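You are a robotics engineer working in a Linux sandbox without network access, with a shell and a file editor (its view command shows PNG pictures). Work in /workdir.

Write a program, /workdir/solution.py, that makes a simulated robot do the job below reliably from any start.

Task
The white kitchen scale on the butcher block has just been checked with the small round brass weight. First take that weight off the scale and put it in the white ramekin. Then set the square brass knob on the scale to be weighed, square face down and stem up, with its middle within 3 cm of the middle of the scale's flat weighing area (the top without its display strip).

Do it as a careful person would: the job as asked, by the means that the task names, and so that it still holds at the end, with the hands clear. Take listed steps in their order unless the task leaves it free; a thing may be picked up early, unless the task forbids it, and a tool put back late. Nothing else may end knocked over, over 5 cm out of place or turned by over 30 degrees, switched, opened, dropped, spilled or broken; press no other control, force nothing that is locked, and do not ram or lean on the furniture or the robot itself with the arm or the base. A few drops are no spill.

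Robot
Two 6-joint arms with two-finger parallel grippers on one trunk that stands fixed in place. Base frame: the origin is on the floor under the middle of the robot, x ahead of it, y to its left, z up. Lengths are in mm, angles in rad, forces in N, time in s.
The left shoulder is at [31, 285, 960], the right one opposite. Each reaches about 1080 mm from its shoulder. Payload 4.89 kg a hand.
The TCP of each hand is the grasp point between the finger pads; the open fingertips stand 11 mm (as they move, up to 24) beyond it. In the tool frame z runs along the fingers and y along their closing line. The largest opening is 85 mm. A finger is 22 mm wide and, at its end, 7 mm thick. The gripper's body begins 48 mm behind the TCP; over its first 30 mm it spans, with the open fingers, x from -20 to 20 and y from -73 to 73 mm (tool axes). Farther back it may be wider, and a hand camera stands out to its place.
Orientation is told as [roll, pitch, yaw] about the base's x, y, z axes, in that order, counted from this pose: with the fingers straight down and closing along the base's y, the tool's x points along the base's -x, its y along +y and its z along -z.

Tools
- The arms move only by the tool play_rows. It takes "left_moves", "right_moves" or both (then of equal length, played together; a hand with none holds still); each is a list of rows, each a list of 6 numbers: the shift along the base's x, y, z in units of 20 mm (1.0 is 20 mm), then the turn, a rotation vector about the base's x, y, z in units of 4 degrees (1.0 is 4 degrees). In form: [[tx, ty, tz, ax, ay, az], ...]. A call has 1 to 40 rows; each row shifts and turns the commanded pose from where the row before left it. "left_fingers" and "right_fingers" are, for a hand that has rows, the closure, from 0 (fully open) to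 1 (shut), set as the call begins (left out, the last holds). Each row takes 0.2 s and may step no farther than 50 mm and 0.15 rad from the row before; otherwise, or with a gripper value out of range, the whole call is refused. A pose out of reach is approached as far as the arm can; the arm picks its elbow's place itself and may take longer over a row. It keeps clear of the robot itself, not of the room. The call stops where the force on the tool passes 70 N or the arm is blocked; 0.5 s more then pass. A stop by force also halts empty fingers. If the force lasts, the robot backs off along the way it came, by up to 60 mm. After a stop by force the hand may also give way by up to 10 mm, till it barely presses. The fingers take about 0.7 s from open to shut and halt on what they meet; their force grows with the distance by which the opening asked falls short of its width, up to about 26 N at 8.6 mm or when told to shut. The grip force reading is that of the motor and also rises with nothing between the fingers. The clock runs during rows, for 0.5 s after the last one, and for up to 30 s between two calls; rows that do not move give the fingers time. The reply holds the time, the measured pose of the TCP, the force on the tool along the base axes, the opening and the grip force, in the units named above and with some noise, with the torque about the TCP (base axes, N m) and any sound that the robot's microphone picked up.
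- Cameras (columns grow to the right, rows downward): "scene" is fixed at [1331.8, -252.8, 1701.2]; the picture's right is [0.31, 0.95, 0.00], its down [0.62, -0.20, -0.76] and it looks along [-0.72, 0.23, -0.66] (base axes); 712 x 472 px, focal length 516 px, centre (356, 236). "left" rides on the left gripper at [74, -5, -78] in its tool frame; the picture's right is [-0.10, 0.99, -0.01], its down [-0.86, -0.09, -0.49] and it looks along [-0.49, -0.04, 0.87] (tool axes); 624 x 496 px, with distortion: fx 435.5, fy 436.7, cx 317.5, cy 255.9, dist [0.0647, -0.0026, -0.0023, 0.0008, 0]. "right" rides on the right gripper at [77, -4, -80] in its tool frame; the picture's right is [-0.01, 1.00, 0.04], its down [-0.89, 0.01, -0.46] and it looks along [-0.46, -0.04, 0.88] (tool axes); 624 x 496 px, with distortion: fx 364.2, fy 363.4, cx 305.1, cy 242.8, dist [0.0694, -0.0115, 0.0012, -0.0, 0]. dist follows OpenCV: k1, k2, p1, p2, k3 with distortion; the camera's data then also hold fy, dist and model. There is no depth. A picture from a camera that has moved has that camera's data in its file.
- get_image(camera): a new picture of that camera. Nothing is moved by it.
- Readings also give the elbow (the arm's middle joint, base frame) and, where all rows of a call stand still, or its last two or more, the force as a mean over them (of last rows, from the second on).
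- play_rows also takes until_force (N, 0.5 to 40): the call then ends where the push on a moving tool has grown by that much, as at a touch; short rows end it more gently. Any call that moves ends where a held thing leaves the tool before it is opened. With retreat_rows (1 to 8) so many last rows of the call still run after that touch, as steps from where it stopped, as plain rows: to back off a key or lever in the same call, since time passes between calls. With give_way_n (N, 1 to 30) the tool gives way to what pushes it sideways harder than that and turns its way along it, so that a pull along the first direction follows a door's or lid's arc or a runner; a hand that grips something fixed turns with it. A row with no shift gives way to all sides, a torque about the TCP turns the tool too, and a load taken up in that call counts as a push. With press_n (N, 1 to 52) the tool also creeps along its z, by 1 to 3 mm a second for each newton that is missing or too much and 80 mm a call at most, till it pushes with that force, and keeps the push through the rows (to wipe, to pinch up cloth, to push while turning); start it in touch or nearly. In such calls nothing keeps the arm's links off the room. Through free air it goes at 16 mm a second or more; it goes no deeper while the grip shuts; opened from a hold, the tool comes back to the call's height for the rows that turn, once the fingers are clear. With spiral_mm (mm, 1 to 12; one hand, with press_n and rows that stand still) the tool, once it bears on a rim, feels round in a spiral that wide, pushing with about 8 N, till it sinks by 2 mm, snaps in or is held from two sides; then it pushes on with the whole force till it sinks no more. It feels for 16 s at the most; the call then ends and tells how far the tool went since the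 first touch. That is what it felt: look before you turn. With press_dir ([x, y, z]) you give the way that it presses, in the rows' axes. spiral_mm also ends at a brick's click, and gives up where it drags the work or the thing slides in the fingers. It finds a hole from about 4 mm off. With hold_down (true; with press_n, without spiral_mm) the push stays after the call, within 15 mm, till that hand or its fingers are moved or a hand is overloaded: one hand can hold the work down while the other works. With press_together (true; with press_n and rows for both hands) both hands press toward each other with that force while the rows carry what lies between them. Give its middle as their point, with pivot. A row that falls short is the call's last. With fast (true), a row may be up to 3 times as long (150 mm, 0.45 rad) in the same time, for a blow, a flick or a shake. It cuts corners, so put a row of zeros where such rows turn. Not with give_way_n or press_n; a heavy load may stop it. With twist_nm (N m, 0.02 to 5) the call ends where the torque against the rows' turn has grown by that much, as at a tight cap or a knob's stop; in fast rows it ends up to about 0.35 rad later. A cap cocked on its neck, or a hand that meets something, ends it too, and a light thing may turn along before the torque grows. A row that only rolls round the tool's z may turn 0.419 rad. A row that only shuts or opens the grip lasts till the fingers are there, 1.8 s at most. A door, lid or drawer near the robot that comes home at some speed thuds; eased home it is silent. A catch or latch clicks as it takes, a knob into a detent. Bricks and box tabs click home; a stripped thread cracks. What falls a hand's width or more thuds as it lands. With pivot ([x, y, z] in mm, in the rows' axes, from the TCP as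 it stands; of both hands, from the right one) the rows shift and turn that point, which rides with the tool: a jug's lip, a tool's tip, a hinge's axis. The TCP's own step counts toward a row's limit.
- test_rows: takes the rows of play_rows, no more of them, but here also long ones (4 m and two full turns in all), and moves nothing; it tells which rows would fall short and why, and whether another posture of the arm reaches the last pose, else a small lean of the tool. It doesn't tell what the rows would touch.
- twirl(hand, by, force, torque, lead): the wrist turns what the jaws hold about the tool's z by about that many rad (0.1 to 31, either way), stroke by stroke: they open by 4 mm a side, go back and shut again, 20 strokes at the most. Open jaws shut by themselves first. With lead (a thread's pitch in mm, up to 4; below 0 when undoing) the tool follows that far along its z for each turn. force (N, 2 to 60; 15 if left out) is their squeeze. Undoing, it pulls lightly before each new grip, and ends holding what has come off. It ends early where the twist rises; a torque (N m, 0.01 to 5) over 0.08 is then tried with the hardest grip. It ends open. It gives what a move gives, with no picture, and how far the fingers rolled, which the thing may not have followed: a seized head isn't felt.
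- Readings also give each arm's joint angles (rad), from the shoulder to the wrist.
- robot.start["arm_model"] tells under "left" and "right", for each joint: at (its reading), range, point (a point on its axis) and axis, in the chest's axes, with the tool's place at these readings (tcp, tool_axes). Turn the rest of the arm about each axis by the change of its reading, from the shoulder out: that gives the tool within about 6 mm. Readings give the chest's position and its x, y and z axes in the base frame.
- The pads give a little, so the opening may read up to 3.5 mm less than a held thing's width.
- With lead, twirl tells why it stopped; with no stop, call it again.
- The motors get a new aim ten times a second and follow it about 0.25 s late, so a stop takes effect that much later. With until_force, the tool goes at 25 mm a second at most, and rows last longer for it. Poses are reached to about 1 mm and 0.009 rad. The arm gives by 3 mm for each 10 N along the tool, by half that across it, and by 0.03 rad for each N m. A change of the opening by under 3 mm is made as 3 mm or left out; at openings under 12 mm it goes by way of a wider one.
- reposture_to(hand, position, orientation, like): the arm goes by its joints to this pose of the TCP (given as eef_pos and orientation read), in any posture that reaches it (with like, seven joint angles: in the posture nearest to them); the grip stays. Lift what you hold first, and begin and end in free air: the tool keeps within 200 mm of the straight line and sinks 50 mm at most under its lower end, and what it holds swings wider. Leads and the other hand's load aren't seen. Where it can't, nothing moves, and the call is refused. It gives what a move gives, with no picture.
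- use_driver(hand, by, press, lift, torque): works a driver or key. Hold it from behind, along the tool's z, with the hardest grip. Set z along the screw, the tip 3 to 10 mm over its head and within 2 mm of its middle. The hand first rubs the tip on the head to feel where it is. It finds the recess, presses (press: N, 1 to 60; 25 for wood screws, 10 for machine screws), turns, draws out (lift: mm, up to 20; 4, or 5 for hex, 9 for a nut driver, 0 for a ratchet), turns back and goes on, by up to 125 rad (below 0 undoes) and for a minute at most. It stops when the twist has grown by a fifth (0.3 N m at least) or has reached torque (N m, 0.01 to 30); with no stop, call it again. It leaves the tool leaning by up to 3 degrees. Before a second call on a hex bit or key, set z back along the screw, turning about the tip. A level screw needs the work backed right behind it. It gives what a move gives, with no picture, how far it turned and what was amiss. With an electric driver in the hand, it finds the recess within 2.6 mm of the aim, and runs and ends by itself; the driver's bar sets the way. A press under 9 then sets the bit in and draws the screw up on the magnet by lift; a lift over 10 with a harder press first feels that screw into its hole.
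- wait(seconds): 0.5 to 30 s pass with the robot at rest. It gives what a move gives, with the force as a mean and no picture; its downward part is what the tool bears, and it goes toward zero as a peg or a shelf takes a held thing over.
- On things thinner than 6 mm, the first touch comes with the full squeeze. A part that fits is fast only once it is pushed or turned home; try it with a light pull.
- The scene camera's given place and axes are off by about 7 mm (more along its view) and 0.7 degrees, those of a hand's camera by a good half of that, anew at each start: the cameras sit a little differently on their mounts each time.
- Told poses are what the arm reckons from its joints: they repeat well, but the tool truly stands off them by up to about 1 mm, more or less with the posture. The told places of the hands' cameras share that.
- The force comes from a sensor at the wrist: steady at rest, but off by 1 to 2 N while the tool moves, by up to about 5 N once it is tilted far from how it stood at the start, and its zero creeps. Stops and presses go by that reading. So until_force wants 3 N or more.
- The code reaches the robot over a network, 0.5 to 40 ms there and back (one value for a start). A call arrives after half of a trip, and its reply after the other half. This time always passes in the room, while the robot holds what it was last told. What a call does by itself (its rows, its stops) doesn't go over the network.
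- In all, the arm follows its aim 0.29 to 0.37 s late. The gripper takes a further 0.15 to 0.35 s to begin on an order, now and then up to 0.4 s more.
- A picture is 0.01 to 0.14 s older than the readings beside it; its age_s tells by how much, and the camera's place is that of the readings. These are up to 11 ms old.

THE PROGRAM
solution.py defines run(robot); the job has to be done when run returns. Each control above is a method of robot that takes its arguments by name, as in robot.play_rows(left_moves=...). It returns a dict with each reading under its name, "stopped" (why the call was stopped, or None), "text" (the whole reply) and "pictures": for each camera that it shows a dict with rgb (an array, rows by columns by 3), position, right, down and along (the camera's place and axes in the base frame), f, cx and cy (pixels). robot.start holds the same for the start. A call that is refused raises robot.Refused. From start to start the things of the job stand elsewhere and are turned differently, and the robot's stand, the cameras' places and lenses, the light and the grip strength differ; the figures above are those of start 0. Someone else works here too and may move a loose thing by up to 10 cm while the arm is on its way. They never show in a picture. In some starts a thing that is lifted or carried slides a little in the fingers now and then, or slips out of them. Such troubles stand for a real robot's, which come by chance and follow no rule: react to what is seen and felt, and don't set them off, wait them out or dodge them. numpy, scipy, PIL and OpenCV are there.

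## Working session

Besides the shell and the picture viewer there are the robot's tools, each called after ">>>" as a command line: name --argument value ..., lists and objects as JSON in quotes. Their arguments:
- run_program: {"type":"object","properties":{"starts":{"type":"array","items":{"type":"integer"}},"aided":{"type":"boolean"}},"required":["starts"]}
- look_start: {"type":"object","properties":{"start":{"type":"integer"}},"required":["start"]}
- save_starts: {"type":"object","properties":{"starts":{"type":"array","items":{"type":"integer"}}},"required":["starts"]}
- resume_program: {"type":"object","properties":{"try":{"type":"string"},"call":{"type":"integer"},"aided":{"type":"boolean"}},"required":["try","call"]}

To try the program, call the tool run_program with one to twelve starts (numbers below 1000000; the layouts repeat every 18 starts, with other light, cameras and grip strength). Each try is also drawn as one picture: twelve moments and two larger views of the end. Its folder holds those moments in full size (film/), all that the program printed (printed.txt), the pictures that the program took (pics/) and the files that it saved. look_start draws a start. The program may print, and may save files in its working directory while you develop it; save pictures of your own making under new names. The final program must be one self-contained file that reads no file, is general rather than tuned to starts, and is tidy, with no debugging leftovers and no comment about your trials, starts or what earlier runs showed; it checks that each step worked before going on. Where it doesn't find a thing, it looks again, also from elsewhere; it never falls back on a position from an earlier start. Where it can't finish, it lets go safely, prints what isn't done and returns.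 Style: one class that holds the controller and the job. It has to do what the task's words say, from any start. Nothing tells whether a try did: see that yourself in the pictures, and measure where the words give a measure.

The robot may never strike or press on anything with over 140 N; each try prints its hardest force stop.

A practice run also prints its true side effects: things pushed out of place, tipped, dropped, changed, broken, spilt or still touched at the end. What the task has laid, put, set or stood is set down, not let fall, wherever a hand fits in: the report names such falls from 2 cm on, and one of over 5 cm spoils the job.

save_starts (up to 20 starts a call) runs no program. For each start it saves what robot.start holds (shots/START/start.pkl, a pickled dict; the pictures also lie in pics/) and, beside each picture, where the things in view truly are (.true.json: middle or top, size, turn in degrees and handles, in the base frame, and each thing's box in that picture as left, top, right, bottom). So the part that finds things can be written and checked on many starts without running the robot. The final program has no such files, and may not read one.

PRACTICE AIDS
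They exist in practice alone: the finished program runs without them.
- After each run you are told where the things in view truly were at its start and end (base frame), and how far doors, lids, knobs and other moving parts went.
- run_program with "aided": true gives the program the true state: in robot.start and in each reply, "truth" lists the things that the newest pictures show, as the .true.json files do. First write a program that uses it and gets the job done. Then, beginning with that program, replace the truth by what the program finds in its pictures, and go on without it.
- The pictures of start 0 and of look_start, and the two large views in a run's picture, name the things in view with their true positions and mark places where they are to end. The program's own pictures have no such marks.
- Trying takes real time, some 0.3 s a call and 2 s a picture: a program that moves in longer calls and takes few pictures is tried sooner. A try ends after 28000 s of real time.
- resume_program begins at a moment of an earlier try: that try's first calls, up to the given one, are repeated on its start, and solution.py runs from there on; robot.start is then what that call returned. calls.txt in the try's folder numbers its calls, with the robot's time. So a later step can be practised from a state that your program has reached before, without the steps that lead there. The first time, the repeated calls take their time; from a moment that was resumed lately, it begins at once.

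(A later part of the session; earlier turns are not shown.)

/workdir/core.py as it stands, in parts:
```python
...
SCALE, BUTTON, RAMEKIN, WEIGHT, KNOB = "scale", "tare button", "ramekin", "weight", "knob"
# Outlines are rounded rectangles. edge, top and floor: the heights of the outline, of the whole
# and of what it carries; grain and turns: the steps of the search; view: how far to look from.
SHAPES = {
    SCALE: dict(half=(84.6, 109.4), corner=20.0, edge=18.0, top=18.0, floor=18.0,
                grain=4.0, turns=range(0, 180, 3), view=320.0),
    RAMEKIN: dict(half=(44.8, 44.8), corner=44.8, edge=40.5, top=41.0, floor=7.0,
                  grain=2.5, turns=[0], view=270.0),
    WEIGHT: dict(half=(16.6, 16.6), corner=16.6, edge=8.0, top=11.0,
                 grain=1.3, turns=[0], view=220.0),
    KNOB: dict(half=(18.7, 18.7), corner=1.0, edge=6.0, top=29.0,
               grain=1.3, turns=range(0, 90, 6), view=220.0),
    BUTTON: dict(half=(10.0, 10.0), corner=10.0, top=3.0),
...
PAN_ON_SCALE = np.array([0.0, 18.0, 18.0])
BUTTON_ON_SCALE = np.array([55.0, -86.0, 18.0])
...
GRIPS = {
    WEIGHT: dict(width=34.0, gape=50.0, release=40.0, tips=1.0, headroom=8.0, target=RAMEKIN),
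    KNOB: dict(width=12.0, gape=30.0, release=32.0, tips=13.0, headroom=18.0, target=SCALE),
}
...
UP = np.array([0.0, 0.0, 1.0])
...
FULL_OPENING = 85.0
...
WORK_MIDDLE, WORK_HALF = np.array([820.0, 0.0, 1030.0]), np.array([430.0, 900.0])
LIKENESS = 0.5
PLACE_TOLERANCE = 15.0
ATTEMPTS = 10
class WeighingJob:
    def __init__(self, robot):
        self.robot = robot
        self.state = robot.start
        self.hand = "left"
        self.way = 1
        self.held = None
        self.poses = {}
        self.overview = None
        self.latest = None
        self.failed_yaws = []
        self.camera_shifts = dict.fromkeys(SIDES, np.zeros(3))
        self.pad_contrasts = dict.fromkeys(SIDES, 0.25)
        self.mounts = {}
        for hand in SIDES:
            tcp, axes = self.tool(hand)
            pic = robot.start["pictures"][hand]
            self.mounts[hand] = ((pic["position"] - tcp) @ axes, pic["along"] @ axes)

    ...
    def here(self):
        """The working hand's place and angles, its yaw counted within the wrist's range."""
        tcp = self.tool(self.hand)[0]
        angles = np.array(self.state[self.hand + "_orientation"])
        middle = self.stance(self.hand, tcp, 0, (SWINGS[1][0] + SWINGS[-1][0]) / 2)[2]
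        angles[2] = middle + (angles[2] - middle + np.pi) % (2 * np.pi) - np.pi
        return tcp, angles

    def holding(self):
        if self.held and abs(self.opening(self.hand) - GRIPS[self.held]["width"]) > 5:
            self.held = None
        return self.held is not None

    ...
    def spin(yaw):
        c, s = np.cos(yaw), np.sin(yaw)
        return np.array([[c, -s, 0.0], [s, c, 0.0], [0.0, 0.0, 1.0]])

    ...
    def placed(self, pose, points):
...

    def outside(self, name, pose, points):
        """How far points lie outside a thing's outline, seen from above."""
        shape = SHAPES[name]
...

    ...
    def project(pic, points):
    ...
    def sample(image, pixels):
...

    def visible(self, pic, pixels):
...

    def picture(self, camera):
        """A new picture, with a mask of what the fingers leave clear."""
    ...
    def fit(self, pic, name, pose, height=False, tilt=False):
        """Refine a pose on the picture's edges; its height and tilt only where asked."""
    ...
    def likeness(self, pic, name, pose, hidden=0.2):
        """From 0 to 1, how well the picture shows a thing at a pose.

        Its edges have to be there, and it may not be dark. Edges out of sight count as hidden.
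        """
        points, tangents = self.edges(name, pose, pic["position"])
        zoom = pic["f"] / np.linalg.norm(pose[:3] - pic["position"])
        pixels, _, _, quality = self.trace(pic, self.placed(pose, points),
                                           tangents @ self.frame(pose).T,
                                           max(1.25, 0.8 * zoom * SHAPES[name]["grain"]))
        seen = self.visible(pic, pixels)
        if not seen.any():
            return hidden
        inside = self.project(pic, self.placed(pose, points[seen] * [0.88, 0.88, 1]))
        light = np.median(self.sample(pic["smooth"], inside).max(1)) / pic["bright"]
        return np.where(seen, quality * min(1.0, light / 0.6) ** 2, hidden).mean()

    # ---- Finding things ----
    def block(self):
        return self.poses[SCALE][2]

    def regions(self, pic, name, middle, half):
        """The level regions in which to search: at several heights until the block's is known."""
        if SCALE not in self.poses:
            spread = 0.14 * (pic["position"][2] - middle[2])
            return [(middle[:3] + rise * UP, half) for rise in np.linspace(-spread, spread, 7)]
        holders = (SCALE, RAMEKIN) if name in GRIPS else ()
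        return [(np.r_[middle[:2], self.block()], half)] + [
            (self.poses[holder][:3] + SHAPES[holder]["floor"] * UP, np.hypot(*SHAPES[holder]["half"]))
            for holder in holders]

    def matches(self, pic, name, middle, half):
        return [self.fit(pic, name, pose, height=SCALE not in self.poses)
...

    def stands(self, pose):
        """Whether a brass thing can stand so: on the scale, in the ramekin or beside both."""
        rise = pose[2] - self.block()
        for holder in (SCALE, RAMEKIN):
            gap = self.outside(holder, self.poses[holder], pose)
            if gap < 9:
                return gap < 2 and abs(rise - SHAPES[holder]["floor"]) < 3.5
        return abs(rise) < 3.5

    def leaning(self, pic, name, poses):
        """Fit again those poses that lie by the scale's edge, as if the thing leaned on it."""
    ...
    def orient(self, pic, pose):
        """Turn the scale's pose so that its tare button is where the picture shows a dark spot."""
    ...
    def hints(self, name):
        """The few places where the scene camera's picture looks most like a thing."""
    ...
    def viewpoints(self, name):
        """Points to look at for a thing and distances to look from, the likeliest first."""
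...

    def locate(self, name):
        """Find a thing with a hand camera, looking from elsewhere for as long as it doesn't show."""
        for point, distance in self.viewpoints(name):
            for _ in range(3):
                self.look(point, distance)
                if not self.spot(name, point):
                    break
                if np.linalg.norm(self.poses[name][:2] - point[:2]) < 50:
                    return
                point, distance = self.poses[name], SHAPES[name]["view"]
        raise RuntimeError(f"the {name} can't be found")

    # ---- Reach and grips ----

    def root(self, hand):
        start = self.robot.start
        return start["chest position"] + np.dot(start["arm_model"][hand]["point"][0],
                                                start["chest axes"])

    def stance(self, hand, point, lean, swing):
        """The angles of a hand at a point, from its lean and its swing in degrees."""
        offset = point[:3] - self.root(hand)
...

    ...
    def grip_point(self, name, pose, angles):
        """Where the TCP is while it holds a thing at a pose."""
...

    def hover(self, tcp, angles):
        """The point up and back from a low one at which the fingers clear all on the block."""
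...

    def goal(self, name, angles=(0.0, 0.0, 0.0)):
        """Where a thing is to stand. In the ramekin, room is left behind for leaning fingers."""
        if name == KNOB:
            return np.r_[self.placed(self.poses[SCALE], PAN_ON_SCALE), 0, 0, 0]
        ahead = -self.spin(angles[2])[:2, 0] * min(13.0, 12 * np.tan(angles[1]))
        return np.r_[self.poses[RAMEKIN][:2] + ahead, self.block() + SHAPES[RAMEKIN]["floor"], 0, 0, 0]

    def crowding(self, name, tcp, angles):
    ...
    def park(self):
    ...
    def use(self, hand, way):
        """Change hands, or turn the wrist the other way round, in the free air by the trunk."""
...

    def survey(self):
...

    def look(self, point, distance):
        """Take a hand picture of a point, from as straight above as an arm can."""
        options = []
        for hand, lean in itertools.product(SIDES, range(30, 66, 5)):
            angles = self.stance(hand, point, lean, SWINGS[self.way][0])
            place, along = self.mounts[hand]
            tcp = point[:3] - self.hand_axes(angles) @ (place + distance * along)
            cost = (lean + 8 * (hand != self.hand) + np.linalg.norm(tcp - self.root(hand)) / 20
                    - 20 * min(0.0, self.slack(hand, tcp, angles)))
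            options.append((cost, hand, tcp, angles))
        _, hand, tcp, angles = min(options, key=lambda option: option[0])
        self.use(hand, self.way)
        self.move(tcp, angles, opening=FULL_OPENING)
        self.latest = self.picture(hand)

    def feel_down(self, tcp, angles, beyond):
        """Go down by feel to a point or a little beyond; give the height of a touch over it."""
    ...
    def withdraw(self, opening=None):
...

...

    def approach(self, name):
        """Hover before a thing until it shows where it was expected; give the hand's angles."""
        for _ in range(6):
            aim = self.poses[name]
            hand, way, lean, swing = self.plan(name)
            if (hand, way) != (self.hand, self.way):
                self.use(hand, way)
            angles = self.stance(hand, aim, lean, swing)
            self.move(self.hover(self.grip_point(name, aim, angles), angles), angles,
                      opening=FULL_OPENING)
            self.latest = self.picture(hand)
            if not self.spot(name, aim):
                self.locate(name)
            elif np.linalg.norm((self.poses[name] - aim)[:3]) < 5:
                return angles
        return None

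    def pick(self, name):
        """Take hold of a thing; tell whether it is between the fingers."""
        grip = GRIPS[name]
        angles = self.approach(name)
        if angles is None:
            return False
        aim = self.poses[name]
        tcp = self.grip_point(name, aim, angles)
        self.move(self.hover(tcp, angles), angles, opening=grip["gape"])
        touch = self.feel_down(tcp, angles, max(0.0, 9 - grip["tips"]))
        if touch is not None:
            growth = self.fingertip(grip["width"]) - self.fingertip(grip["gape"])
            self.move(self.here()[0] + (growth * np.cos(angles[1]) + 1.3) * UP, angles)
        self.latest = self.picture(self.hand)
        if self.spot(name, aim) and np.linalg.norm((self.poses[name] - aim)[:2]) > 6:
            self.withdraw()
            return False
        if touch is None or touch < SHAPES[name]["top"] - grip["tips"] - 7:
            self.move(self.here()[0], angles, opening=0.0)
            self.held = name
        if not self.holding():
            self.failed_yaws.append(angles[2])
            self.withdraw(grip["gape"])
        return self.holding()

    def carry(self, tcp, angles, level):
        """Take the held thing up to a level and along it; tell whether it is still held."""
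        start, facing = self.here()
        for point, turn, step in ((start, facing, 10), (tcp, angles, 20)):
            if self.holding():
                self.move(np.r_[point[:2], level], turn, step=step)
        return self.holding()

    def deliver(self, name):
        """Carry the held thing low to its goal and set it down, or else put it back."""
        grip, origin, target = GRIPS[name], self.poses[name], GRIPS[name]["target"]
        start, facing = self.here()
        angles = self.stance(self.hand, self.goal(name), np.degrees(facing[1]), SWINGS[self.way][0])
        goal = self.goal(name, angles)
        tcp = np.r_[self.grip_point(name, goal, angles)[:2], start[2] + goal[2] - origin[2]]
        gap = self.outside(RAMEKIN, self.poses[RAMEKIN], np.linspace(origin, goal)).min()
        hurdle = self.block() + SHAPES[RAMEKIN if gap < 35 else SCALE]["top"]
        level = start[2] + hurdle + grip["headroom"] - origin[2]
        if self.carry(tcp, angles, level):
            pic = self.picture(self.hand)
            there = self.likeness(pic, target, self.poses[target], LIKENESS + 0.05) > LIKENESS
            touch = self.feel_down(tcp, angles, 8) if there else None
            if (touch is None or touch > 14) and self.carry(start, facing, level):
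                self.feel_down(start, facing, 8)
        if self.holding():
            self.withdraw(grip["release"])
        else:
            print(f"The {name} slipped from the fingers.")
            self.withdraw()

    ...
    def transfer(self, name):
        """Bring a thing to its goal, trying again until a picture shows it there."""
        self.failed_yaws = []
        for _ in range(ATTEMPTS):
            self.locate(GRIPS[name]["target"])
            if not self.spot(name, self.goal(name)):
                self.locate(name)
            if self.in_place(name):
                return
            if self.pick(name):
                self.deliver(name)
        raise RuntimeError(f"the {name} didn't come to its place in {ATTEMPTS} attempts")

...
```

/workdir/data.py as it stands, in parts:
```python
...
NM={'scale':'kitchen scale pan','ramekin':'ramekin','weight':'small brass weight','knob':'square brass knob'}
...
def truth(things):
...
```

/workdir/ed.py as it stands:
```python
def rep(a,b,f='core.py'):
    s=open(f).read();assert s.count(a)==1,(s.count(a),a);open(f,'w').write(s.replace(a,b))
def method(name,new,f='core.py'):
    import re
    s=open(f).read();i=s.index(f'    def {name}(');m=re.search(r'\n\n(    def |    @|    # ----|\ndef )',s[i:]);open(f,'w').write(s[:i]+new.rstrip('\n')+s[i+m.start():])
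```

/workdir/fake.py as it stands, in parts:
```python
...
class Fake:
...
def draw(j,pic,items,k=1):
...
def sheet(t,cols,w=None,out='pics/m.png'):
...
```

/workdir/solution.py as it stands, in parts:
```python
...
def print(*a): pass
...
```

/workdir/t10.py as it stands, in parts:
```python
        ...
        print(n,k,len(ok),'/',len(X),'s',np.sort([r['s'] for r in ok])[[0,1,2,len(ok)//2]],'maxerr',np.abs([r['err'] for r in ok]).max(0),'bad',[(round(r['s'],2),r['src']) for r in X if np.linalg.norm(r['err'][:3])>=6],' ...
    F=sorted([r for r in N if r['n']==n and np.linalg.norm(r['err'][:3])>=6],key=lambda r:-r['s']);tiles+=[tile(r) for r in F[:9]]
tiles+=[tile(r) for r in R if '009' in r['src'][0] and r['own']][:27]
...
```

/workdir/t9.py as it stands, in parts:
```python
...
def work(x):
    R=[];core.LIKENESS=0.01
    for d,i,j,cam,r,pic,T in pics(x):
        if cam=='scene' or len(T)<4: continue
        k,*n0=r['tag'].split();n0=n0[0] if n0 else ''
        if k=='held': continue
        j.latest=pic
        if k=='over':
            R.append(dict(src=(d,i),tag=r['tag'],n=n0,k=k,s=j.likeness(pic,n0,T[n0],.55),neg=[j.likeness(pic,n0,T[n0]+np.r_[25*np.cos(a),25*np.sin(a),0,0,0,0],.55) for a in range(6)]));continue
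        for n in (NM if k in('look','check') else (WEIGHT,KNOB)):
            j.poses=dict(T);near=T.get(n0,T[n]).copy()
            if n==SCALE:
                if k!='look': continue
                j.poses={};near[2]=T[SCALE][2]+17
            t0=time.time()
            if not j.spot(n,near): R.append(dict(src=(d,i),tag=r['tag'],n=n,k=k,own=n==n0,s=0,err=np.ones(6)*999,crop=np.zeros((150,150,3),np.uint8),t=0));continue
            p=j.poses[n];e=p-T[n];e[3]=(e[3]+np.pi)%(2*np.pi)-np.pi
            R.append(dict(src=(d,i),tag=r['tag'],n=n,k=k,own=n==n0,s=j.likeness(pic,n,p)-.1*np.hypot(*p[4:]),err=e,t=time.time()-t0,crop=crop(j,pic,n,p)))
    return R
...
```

View /workdir/pics/m.png

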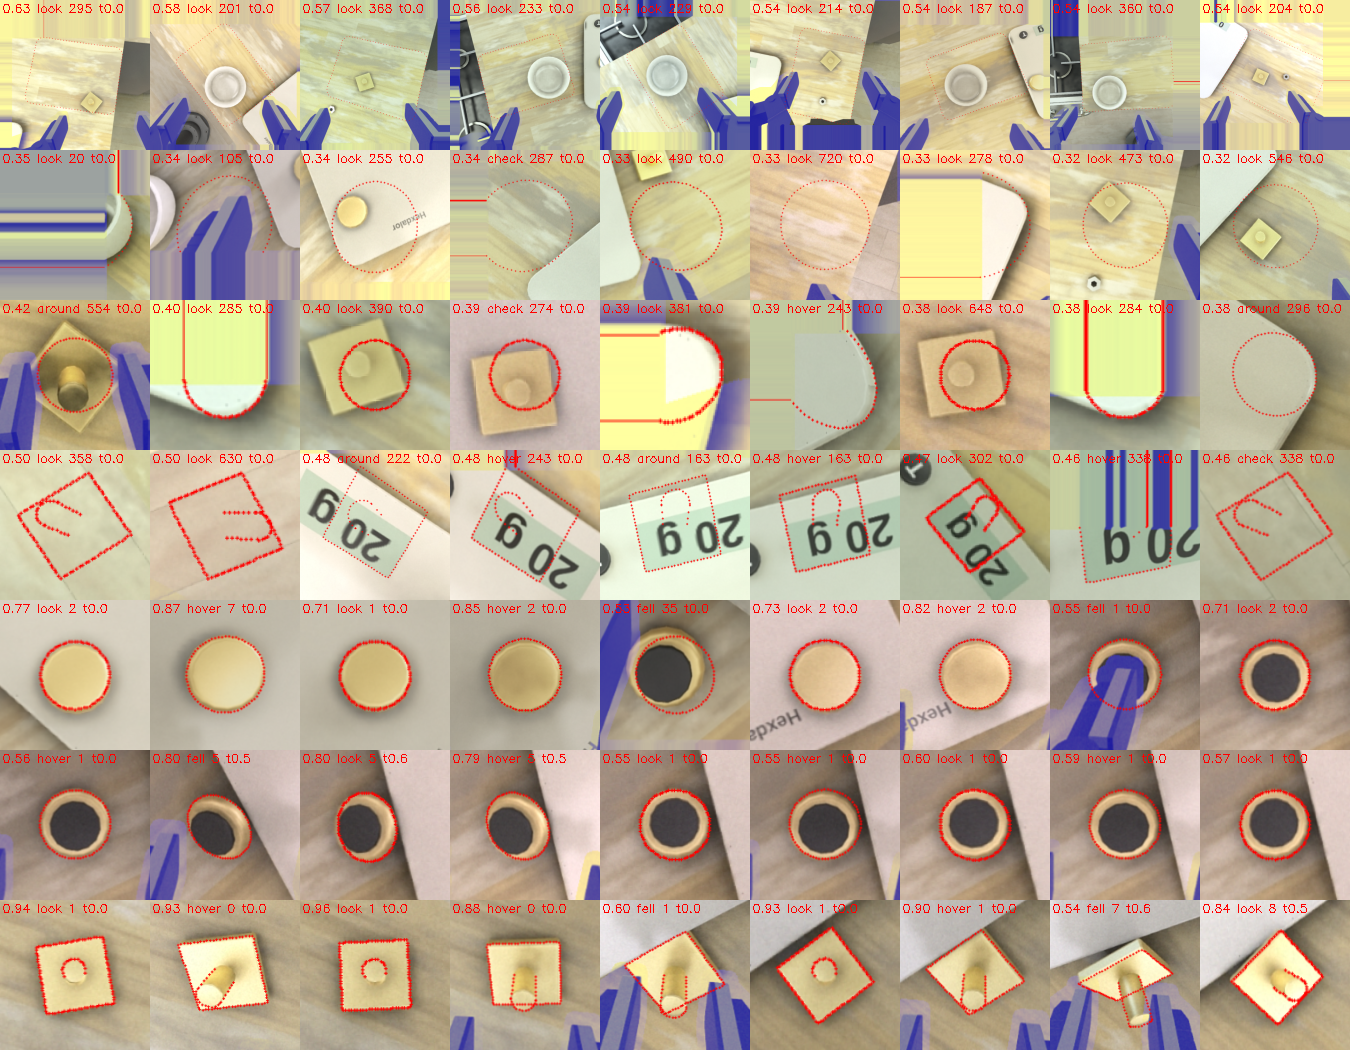

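```bash
cd /workdir && python - <<'E'
from ed import *
rep('''# and of what it carries; grain and turns: the steps of the search; view: how far to look from.
''','''# and of what it carries; grain and turns: the steps of the search; view: how far to look from;
# sure: the likeness from which a thing counts as seen.
''')
rep('view=320.0)','view=320.0, sure=0.7)')
rep('view=270.0)','view=270.0, sure=0.6)')
rep('turns=[0], view=220.0)','turns=[0], view=220.0, sure=0.5)')
rep('90, 6), view=220.0)','90, 6), view=220.0, sure=0.62)')
rep('LIKENESS = 0.5\n','')
rep('        self.latest = None\n','')
method('regions','''    def regions(self, pic, name, middle, half):
        """The level regions in which to search: at several heights until the block's is known."""
        if SCALE not in self.poses:
            spread = 0.14 * (pic["position"][2] - middle[2])
            return [(middle[:3] + rise * UP, half) for rise in np.linspace(-spread, spread, 7)]
        regions = [(np.r_[middle[:2], self.block()], half)]
        if name in GRIPS:
            regions += [(self.floor(holder), np.hypot(*SHAPES[holder]["half"]))
                        for holder in (SCALE, RAMEKIN)]
        return regions
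''')
rep('''        return self.poses[SCALE][2]
''','''        return self.poses[SCALE][2]

    def floor(self, holder):
        return np.r_[self.poses[holder][:2], self.block() + SHAPES[holder]["floor"]]
''')
method('stands','''    def stands(self, pose):
        """Whether a brass thing can stand so: on the scale, in the ramekin or beside both."""
        for holder in (SCALE, RAMEKIN):
            gap = self.outside(holder, self.poses[holder], pose)
            if gap < 9:
                return gap < 2 and np.isclose(pose[2], self.floor(holder)[2])
        return np.isclose(pose[2], self.block())
''')
method('spot','''    def spot(self, pic, name, near):
        """The pose at which a hand picture shows a thing round about a point, or None."""
        poses = self.matches(pic, name, near, pic["position"][2] - near[2])
        if name in GRIPS:
            poses = [*filter(self.stands, poses), *self.leaning(pic, name, poses)]
        scores = [self.likeness(pic, name, pose) - 0.1 * np.hypot(*pose[4:]) for pose in poses]
        if max(scores, default=0) < SHAPES[name]["sure"]:
            return None
        pose = poses[np.argmax(scores)]
        return self.orient(pic, self.fit(pic, name, pose, height=True)) if name == SCALE else pose
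''')
method('locate','''    def locate(self, name):
        """Find a thing in the middle of a hand picture, note its pose and give that picture."""
        for point, distance in self.viewpoints(name):
            for _ in range(3):
                pic = self.look(point, distance)
                pose = self.spot(pic, name, point)
                if pose is None:
                    break
                if np.linalg.norm(pose[:2] - point[:2]) < 60:
                    self.poses[name] = pose
                    return pic
                point, distance = pose, SHAPES[name]["view"]
        raise RuntimeError(f"the {name} can't be found")

    def track(self, pic, name, near):
        """Note a thing's pose anew if a hand picture shows it; tell whether it does."""
        pose = self.spot(pic, name, near)
        if pose is not None:
            self.poses[name] = pose
        return pose is not None
''')
rep("        self.latest = self.picture(hand)\n\n    def feel_down","        return self.picture(hand)\n\n    def feel_down")
method('approach','''    def approach(self, name):
        """Hover before a thing until it shows where it was expected; give the hand's angles."""
        for _ in range(6):
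            aim = self.poses[name]
            hand, way, lean, swing = self.plan(name)
            self.use(hand, way)
            angles = self.stance(hand, aim, lean, swing)
            self.move(self.hover(self.grip_point(name, aim, angles), angles), angles,
                      opening=FULL_OPENING)
            if not self.track(self.picture(hand), name, aim):
                self.locate(name)
            elif np.linalg.norm((self.poses[name] - aim)[:3]) < 5:
                return angles
        return None
''')
rep('''        self.latest = self.picture(self.hand)
        if self.spot(name, aim) and np.linalg.norm((self.poses[name] - aim)[:2]) > 6:
''','''        self.track(self.picture(self.hand), name, aim)
        if np.linalg.norm((self.poses[name] - aim)[:2]) > 6:
''')
rep('LIKENESS + 0.05) > LIKENESS','hidden=0.55) > 0.5')
rep('''            self.locate(GRIPS[name]["target"])
            if not self.spot(name, self.goal(name)):
''','''            if not self.track(self.locate(GRIPS[name]["target"]), name, self.goal(name)):
''')
rep('''        if self.holding():
            self.withdraw(grip["release"])
''','''        self.poses[name] = np.r_[self.here()[0][:2], origin[2:]]
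        if self.holding():
            self.withdraw(grip["release"])
''')
method('run','''    def let_go(self):
        """Set down whatever is still held, right where the hand is."""
        if self.holding():
            tcp, angles = self.here()
            self.feel_down(np.r_[tcp[:2], self.block() + 25], angles, 8)
            self.withdraw(GRIPS[self.held]["release"] if self.holding() else None)

    def run(self):
        # The weight comes up again at the end, to confirm that it has stayed in the ramekin.
        steps = [WEIGHT, KNOB, WEIGHT]
        try:
            self.use("right", self.way)
            self.survey()
            self.locate(SCALE)
            while steps:
                self.transfer(steps[0])
                steps.pop(0)
            print("Done: the weight is in the ramekin and the knob stands on the scale.")
        except (RuntimeError, self.robot.Refused) as trouble:
            for name in dict.fromkeys(steps):
                print(f"Not done: bringing the {name} to the {GRIPS[name]['target']} ({trouble}).")
            self.let_go()
        self.park()
''')
E
cat > dev_tail.py <<'E'


import pickle as _pk
class _Spy:
    def __init__(s, robot):
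        s.r = robot; s.start = robot.start; s.Refused = robot.Refused; s.log = []; s.state = robot.start; s.f = open('dev.txt', 'w'); s.tag = ''
    def say(s, *a): print(*a, file=s.f, flush=True)
    def get_image(s, camera):
        r = s.r.get_image(camera=camera); r['tag'] = 'dev'; r['state'] = {k: v for k, v in s.state.items() if k != 'pictures'}
        s.say('PIC', len(s.log), camera); s.log.append(r); return r
    def play_rows(s, **k):
        t = s.state = s.r.play_rows(**k); h = 'left' if 'left_moves' in k else 'right'
        s.say('   ', t['clock'], h, t[h + '_eef_pos'], t[h + '_orientation'], 'F', t[h + '_contact_force'], 'o', t[h + '_opening'], 'q', t[h + '_joint angles'][3], t[h + '_joint angles'][6], (t['stopped'] or '')[:120], [l for l in t['text'].split('\n') if 'sound' in l or 'heard' in l] or '')
        return t
class _Dev(WeighingJob):
    def spot(s, pic, name, near):
        p = super().spot(pic, name, near); s.robot.log[-1].setdefault('spots', []).append((name, near, dict(s.poses), p))
        s.robot.say('SPOT', name, None if p is None else f'{s.likeness(pic, name, p):.2f} {np.round(p, 2).tolist()}'); return p
    def plan(s, name):
        p = super().plan(name); s.robot.say('PLAN', name, p); return p
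    def feel_down(s, *a):
        p = super().feel_down(*a); s.robot.say('TOUCH', s.held, p if p is None else round(p, 1)); return p
    def pick(s, name):
        p = super().pick(name); s.robot.say('PICK', name, p); return p
    def move(s, tcp, angles, *a, **k):
        p = super().move(tcp, angles, *a, **k); e = np.linalg.norm(s.here()[0] - tcp), np.linalg.norm(s.here()[1] - angles)
        if not p and (e[0] > 3.5 or e[1] > .03): s.robot.say('SHORT', np.round(e, 2))
        return p
def run(robot):
    spy = _Spy(robot)
    try: _Dev(spy).run()
    finally: _pk.dump((robot.start, spy.log), open('log.pkl', 'wb'))
E
cat > t11.py <<'E'
from fake import *
import json,sys,multiprocessing as mp,time
cv2.setNumThreads(1)
def work(x):
    st=pickle.load(open(f'shots/{x}/start.pkl','rb'));T={k:np.r_[v,0,0] for k,v in truth(json.load(open(f'shots/{x}/pics/000_scene.true.json'))['things']).items()}
    f=Fake(st);f.r=st;j=WeighingJob(f);j.overview=j.picture('scene');o=[]
    for n in NM:
        j.poses={} if n==SCALE else dict(T);t0=time.time();H=j.hints(n)
        k=[i for i,h in enumerate(H) if np.linalg.norm((h-T[n])[:2])<70]
        o.append((k[0] if k else 9,*( (np.linalg.norm((H[k[0]]-T[n])[:2]),(H[k[0]]-T[n])[2]) if k else (0,0)),time.time()-t0))
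    return o
if __name__=='__main__':
    with mp.Pool() as P: R=np.array(P.map(work,range(72),1))
    for i,n in enumerate(NM): print(n,'rank',{s:int(r) for s,r in enumerate(R[:,i,0]) if r},'xy',R[:,i,1].max(),'z',np.sort(R[:,i,2])[[0,1,2,-3,-2,-1]],'t',R[:,i,3].max())
E
time python t11.py
```

```text
scale rank {36: 9, 45: 1, 47: 1, 54: 9, 63: 1} xy 25.00277850803596 z [-22.13 -13.56  -9.22  21.52  21.76  30.19] t 4.0259106159210205
ramekin rank {} xy 49.12120435259574 z [0. 0. 0. 0. 0. 0.] t 0.11832141876220703
weight rank {22: 9} xy 55.045401243871225 z [-18. -18. -18.   0.   0.   0.] t 0.4419841766357422
knob rank {} xy 48.52402210195591 z [ 0.  0.  0.  0.  0. 18.] t 1.7412607669830322
real	3m36.784s
user	6m51.113s
sys	0m15.707s
```

```bash
cd /workdir && cat > t6.py <<'E'
from fake import *
import json
t=[]
for x in (36,54,45,47):
    st=pickle.load(open(f'shots/{x}/start.pkl','rb'));T={k:np.r_[v,0,0] for k,v in truth(json.load(open(f'shots/{x}/pics/000_scene.true.json'))['things']).items()}
    f=Fake(st);f.r=st;j=WeighingJob(f);pic=j.overview=j.picture('scene')
    H=j.hints(SCALE);p=j.fit(pic,SCALE,j.fit(pic,SCALE,T[SCALE]),height=True);print(x,[round(j.likeness(pic,SCALE,h),2) for h in H],j.likeness(pic,SCALE,p))
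    t.append(draw(j,pic,[(SCALE,h,(0,0,255)) for h in H]+[(SCALE,p,(0,255,0))]))
sheet(t,2)
E
python t6.py
```

```text
36 [np.float32(0.77), np.float32(0.7), np.float32(0.68)] 0.25774628
54 [np.float32(0.76), np.float32(0.75), np.float32(0.74)] 0.47019282
45 [np.float32(0.88), np.float32(0.72), np.float32(0.63)] 0.71778315
47 [np.float32(0.78), np.float32(0.77), np.float32(0.76)] 0.335125
```

View /workdir/pics/m.png

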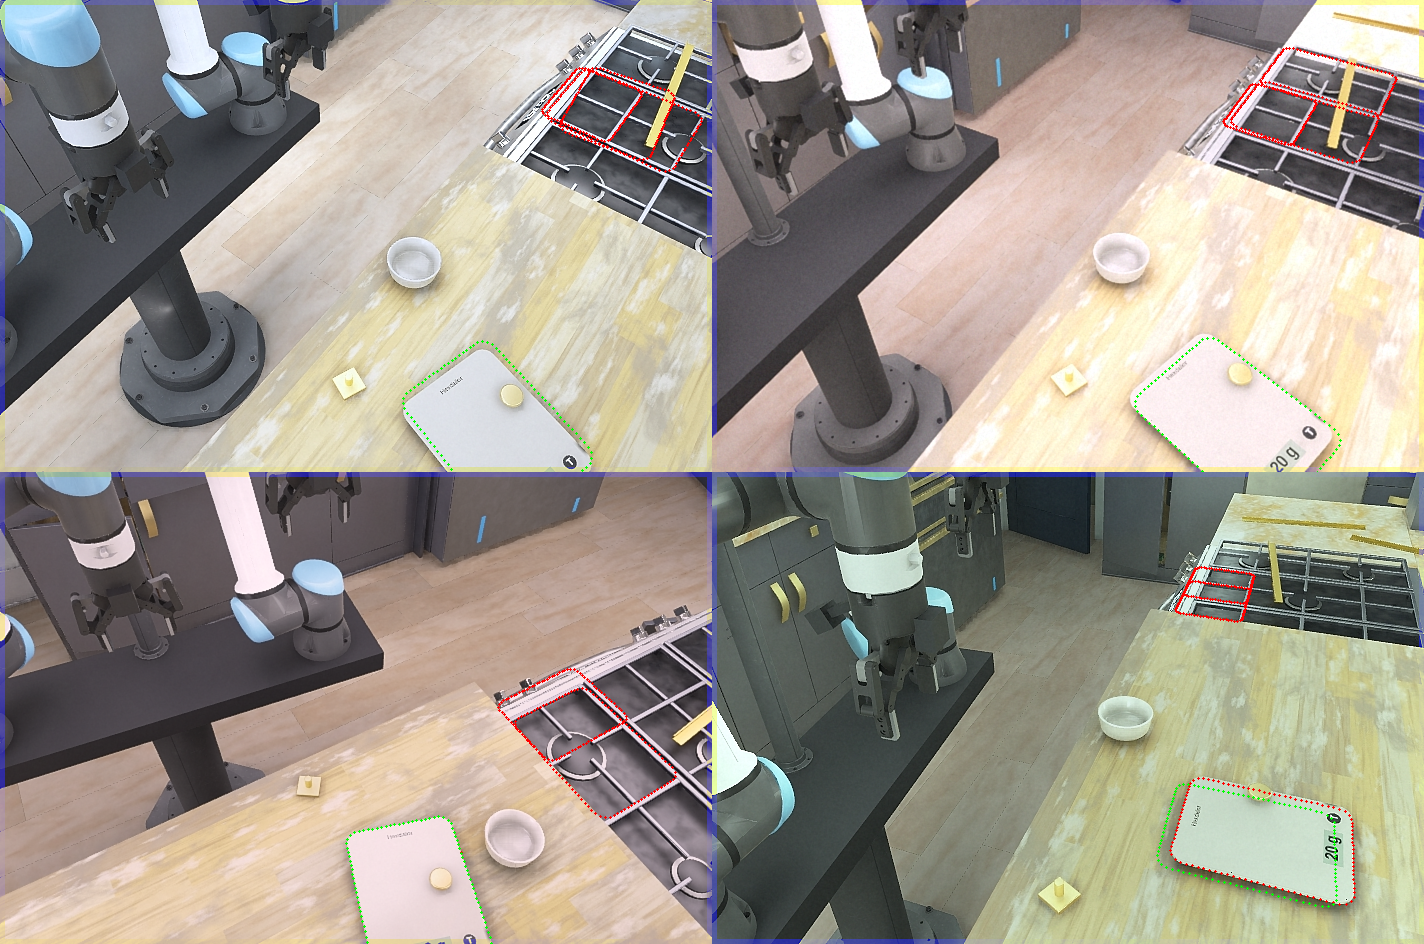

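```bash
cd /workdir && python - <<'E'
from ed import *
rep('''# sure: the likeness from which a thing counts as seen.
''','''# pale: from what part of its size outward it is light; sure: the likeness that counts as seen.
''')
rep('sure=0.7)','pale=0.2, sure=0.7)')
rep('sure=0.6)','pale=0.8, sure=0.6)')
rep('sure=0.5)','pale=0.85, sure=0.5)')
rep('sure=0.62)','pale=0.7, sure=0.62)')
rep('''        inside = self.project(pic, self.placed(pose, points[seen] * [0.88, 0.88, 1]))
        light = np.median(self.sample(pic["smooth"], inside).max(1)) / pic["bright"]
        return np.where(seen, quality * min(1.0, light / 0.6) ** 2, hidden).mean()
''','''        inside = np.vstack([points[seen] * [part, part, 1]
                            for part in np.linspace(SHAPES[name]["pale"], 0.9, 4)])
        light = np.percentile(self.lightness(pic, self.placed(pose, inside)), 30)
        return np.where(seen, quality * min(1.0, light / 0.55) ** 2, hidden).mean()

    def lightness(self, pic, points):
        """How light the picture is at points, against its lighter parts; middling where hidden."""
        pixels = self.project(pic, points)
        light = self.sample(pic["smooth"], pixels).max(1) / pic["bright"]
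        return np.where(self.visible(pic, pixels), light, 0.65)
''')
method('orient','''    def oriented(self, pic, poses):
        """Turn poses of the scale so that its dark tare button fits; drop those where it can't."""
        ring = BUTTON_ON_SCALE + [self.spin(angle) @ [7.5, 0, 0] for angle in np.arange(0, 6.2, 0.25)]
        for pose in poses:
            ways = (pose, pose + [0, 0, 0, np.pi, 0, 0])
            lights = [self.lightness(pic, self.placed(way, ring)).mean() for way in ways]
            if min(lights) < 0.7:
                yield ways[np.argmin(lights)]
''')
rep('''        scores = [self.likeness(pic, name, pose) - 0.1''','''        elif name == SCALE:
            poses = [*self.oriented(pic, (self.fit(pic, name, pose, height=True) for pose in poses))]
        scores = [self.likeness(pic, name, pose) - 0.1''')
rep('''        pose = poses[np.argmax(scores)]
        return self.orient(pic, self.fit(pic, name, pose, height=True)) if name == SCALE else pose
''','''        return poses[np.argmax(scores)]
''')
rep('''            self.locate(SCALE)
''','''            self.locate(SCALE)
            self.poses[WEIGHT] = self.pan()
''')
rep('''            return np.r_[self.placed(self.poses[SCALE], PAN_ON_SCALE), 0, 0, 0]
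        ahead = -self.spin(angles[2])[:2, 0] * min(13.0, 12 * np.tan(angles[1]))
        return np.r_[self.poses[RAMEKIN][:2] + ahead, self.block() + SHAPES[RAMEKIN]["floor"], 0, 0, 0]
''','''            return self.pan()
        ahead = -self.spin(angles[2])[:, 0] * min(13.0, 12 * np.tan(angles[1]))
        return np.r_[self.floor(RAMEKIN) + ahead, 0, 0, 0]
''')
rep('''    def regions(self''','''    def pan(self):
        """The pose of a thing that stands in the middle of the weighing area."""
        return np.r_[self.placed(self.poses[SCALE], PAN_ON_SCALE), 0, 0, 0]

    def regions(self''')
rep("        j.latest=pic\n","",'t9.py')
rep("if not j.spot(n,near)","if not j.track(pic,n,near)",'t9.py')
rep("core.LIKENESS=0.01","[SHAPES[n].update(sure=.01) for n in NM]",'t9.py')
rep("    F=sorted(","    print('   others',np.sort([r['s'] for r in N if r['n']==n and not r['own'] and np.linalg.norm(r['err'][:3])<6]))\n    F=sorted(",'t10.py')
E
python t11.py; python t9.py && python t10.py; cat core.py dev_tail.py > solution.py
```

```text
scale rank {45: 1, 47: 1} xy 25.00277850803596 z [-22.13 -13.56  -9.22  21.52  21.76  30.19] t 4.051217794418335
ramekin rank {} xy 49.12120435259574 z [0. 0. 0. 0. 0. 0.] t 0.1208345890045166
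weight rank {22: 9} xy 55.045401243871225 z [-18. -18. -18.   0.   0.   0.] t 0.42688775062561035
knob rank {} xy 48.52402210195591 z [ 0.  0.  0.  0.  0. 18.] t 1.7404844760894775
scale over [0.55 0.63 0.66 0.66 0.66 0.67 0.68 0.68 0.69 0.7  0.72 0.72 0.72 0.72 0.73 0.74 0.77] neg [0.31 0.43 0.55 0.64]
ramekin over [0.65 0.75 0.76 0.79 0.79 0.79 0.81 0.81 0.82 0.82 0.83 0.83 0.83 0.84] neg [0.19 0.33 0.46 0.55]
scale look 14 / 14 s [0.86 0.87 0.88 0.93] maxerr [2.11 1.98 2.3  0.02 0.   0.  ] bad [] t 1.7
   others [0.44 0.48 0.57 0.58]
ramekin look 14 / 14 s [0.94 0.95 0.95 0.96] maxerr [1.52 1.73 0.   3.04 0.   0.  ] bad [] t 0.1
   others [0.49 0.57 0.66 0.95 0.95 0.95 0.95 0.95 0.96 0.96 0.96 0.96 0.96 0.96 0.96 0.97 0.97 0.97]
weight hover 20 / 21 s [0.42 0.59 0.63 0.85] maxerr [4.29 2.51 0.   2.79 0.   0.  ] bad [(np.float64(0.3), ('runs/008_start36', 3))] t 0.2
weight around 14 / 14 s [0.77 0.77 0.78 0.8 ] maxerr [1.82 0.89 0.   2.79 0.   0.  ] bad [] t 0.1
weight check 14 / 14 s [0.86 0.92 0.92 0.94] maxerr [1.63 2.06 0.   2.83 0.   0.  ] bad [] t 0.2
   others [0.54 0.58 0.59 0.67 0.73 0.74 0.75 0.77 0.77 0.79 0.79 0.8  0.8  0.82 0.83 0.83 0.83 0.89 0.93]
knob look 22 / 22 s [0.9  0.9  0.91 0.93] maxerr [1.91 1.69 0.   3.14 0.   0.  ] bad [] t 0.5
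knob hover 22 / 22 s [0.84 0.88 0.88 0.91] maxerr [1.63 1.73 0.   3.14 0.   0.  ] bad [] t 0.5
knob around 22 / 22 s [0.45 0.58 0.59 0.68] maxerr [1.8  1.38 0.   3.14 0.   0.  ] bad [] t 0.4
knob check 14 / 14 s [0.85 0.87 0.87 0.91] maxerr [1.6  1.52 0.   3.14 0.   0.  ] bad [] t 0.5
   others [0.71 0.73 0.82 0.83 0.85 0.9 ]
```

>>> run_program --starts '[72,77,85,78]'

```text
start 72: the program ran to its end; ended at 119 s after 63 calls; force stops 0; side effects: none; picture: runs/010_start72/film.png
truly, at the start (base frame, mm): small brass weight middle [958.0, -25.0, 1056.0], turned -17.0 degrees; ramekin middle [723.0, 90.0, 1052.0], turned 75.0 degrees; square brass knob middle [752.0, -136.0, 1047.0], turned -25.0 degrees; kitchen scale pan top [947.0, -80.0, 1050.0], turned 71.0 degrees
truly, at the end (base frame, mm): small brass weight middle [728.0, 96.0, 1045.0], turned -3.0 degrees; ramekin middle [723.0, 90.0, 1052.0], turned 75.0 degrees; square brass knob middle [947.0, -80.0, 1065.0], turned -25.0 degrees; kitchen scale pan top [947.0, -80.0, 1050.0], turned 71.0 degrees
truly, parts that move: kitchen scale tare button slides from 0 (shut) to 2 (open) mm: -0 at the start, -0 to -0 on the way, -0 at the end; microwave door turns from 0 (shut) to 88 (open) degrees: 0 at the start, 0 to 0 on the way, 0 at the end; right front burner knob turns from 0 (shut) to 160 (open) degrees: -0 at the start, -0 to -0 on the way, -0 at the end; microwave time dial turns from 0 (shut) to 240 (open) degrees: -0 at the start, -0 to -0 on the way, -0 at the end; microwave stop button slides from 0 (shut) to 2 (open) mm: -0 at the start, -0 to -0 on the way, -0 at the end; microwave start button slides from 0 (shut) to 2 (open) mm: -0 at the start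, -0 to -0 on the way, -0 at the end
The knob slipped from the fingers.
Done: the weight is in the ramekin and the knob stands on the scale.

start 77: the program ran to its end; ended at 176 s after 95 calls; force stops 0; side effects: none; picture: runs/010_start77/film.png
truly, at the start (base frame, mm): small brass weight middle [883.0, -33.0, 1063.0], turned -137.0 degrees; ramekin middle [972.0, 136.0, 1060.0], turned -33.0 degrees; square brass knob middle [952.0, -244.0, 1054.0], turned -108.0 degrees; kitchen scale pan top [899.0, -66.0, 1057.0], turned 74.0 degrees; microwave time dial middle [624.0, -310.0, 882.0], turned to -0.0 degrees (shut 0.0, open 240.0)
truly, at the end (base frame, mm): small brass weight middle [977.0, 133.0, 1052.0], turned -126.0 degrees; ramekin middle [971.0, 136.0, 1060.0], turned -33.0 degrees; square brass knob middle [899.0, -66.0, 1072.0], turned -91.0 degrees; kitchen scale pan top [899.0, -66.0, 1057.0], turned 74.0 degrees
truly, parts that move: microwave time dial turns from 0 (shut) to 240 (open) degrees: -0 at the start, -0 to -0 on the way, -0 at the end; kitchen scale tare button slides from 0 (shut) to 2 (open) mm: -0 at the start, -0 to -0 on the way, -0 at the end; microwave door turns from 0 (shut) to 88 (open) degrees: 0 at the start, 0 to 0 on the way, 0 at the end
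The knob slipped from the fingers.
The knob slipped from the fingers.
The knob slipped from the fingers.
The knob slipped from the fingers.
Done: the weight is in the ramekin and the knob stands on the scale.

start 85: the program ran to its end; ended at 107 s after 52 calls; force stops 0; side effects: none; picture: runs/010_start85/film.png
truly, at the start (base frame, mm): small brass weight middle [948.0, -11.0, 1063.0], turned 58.0 degrees; ramekin middle [739.0, 345.0, 1060.0], turned -137.0 degrees; square brass knob middle [839.0, -177.0, 1054.0], turned 73.0 degrees; kitchen scale pan top [854.0, -42.0, 1058.0], turned 71.0 degrees
truly, at the end (base frame, mm): small brass weight middle [748.0, 343.0, 1052.0], turned 78.0 degrees; ramekin middle [739.0, 345.0, 1060.0], turned -137.0 degrees; square brass knob middle [853.0, -42.0, 1072.0], turned 81.0 degrees; kitchen scale pan top [854.0, -42.0, 1058.0], turned 71.0 degrees
truly, parts that move: kitchen scale tare button slides from 0 (shut) to 2 (open) mm: -0 at the start, -0 to -0 on the way, -0 at the end; microwave door turns from 0 (shut) to 88 (open) degrees: 0 at the start, 0 to 0 on the way, 0 at the end; right front burner knob turns from 0 (shut) to 160 (open) degrees: -0 at the start, -0 to -0 on the way, -0 at the end; right rear burner knob turns from 0 (shut) to 160 (open) degrees: -0 at the start, -0 to -0 on the way, -0 at the end; middle burner knob turns from 0 (shut) to 160 (open) degrees: -0 at the start, -0 to -0 on the way, -0 at the end
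Done: the weight is in the ramekin and the knob stands on the scale.

start 78: the program ran to its end; ended at 98 s after 51 calls; force stops 0; side effects: none; picture: runs/010_start78/film.png
truly, at the start (base frame, mm): small brass weight middle [902.0, 177.0, 1057.0], turned -106.0 degrees; ramekin middle [791.0, 415.0, 1053.0], turned 169.0 degrees; square brass knob middle [920.0, -48.0, 1048.0], turned -40.0 degrees; kitchen scale pan top [916.0, 213.0, 1051.0], turned 81.0 degrees
truly, at the end (base frame, mm): small brass weight middle [795.0, 415.0, 1046.0], turned -89.0 degrees; ramekin middle [791.0, 415.0, 1053.0], turned 169.0 degrees; square brass knob middle [917.0, 214.0, 1066.0], turned -30.0 degrees; kitchen scale pan top [916.0, 213.0, 1051.0], turned 81.0 degrees; right front burner knob middle [569.0, 543.0, 879.0], turned to -0.0 degrees (shut 0.0, open 160.0)
truly, parts that move: right front burner knob turns from 0 (shut) to 160 (open) degrees: -0 at the start, -0 to -0 on the way, -0 at the end; kitchen scale tare button slides from 0 (shut) to 2 (open) mm: -0 at the start, -0 to -0 on the way, -0 at the end; right rear burner knob turns from 0 (shut) to 160 (open) degrees: -0 at the start, -0 to -0 on the way, -0 at the end; microwave door turns from 0 (shut) to 88 (open) degrees: 0 at the start, 0 to 0 on the way, 0 at the end; middle burner knob turns from 0 (shut) to 160 (open) degrees: -0 at the start, -0 to -0 on the way, -0 at the end; microwave time dial turns from 0 (shut) to 240 (open) degrees: -0 at the start, -0 to -0 on the way, -0 at the end; microwave stop button slides from 0 (shut) to 2 (open) mm: -0 at the start, -0 to -0 on the way, -0 at the end; microwave start button slides from 0 (shut) to 2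 (open) mm: -0 at the start, -0 to -0 on the way, -0 at the end
Done: the weight is in the ramekin and the knob stands on the scale.
```

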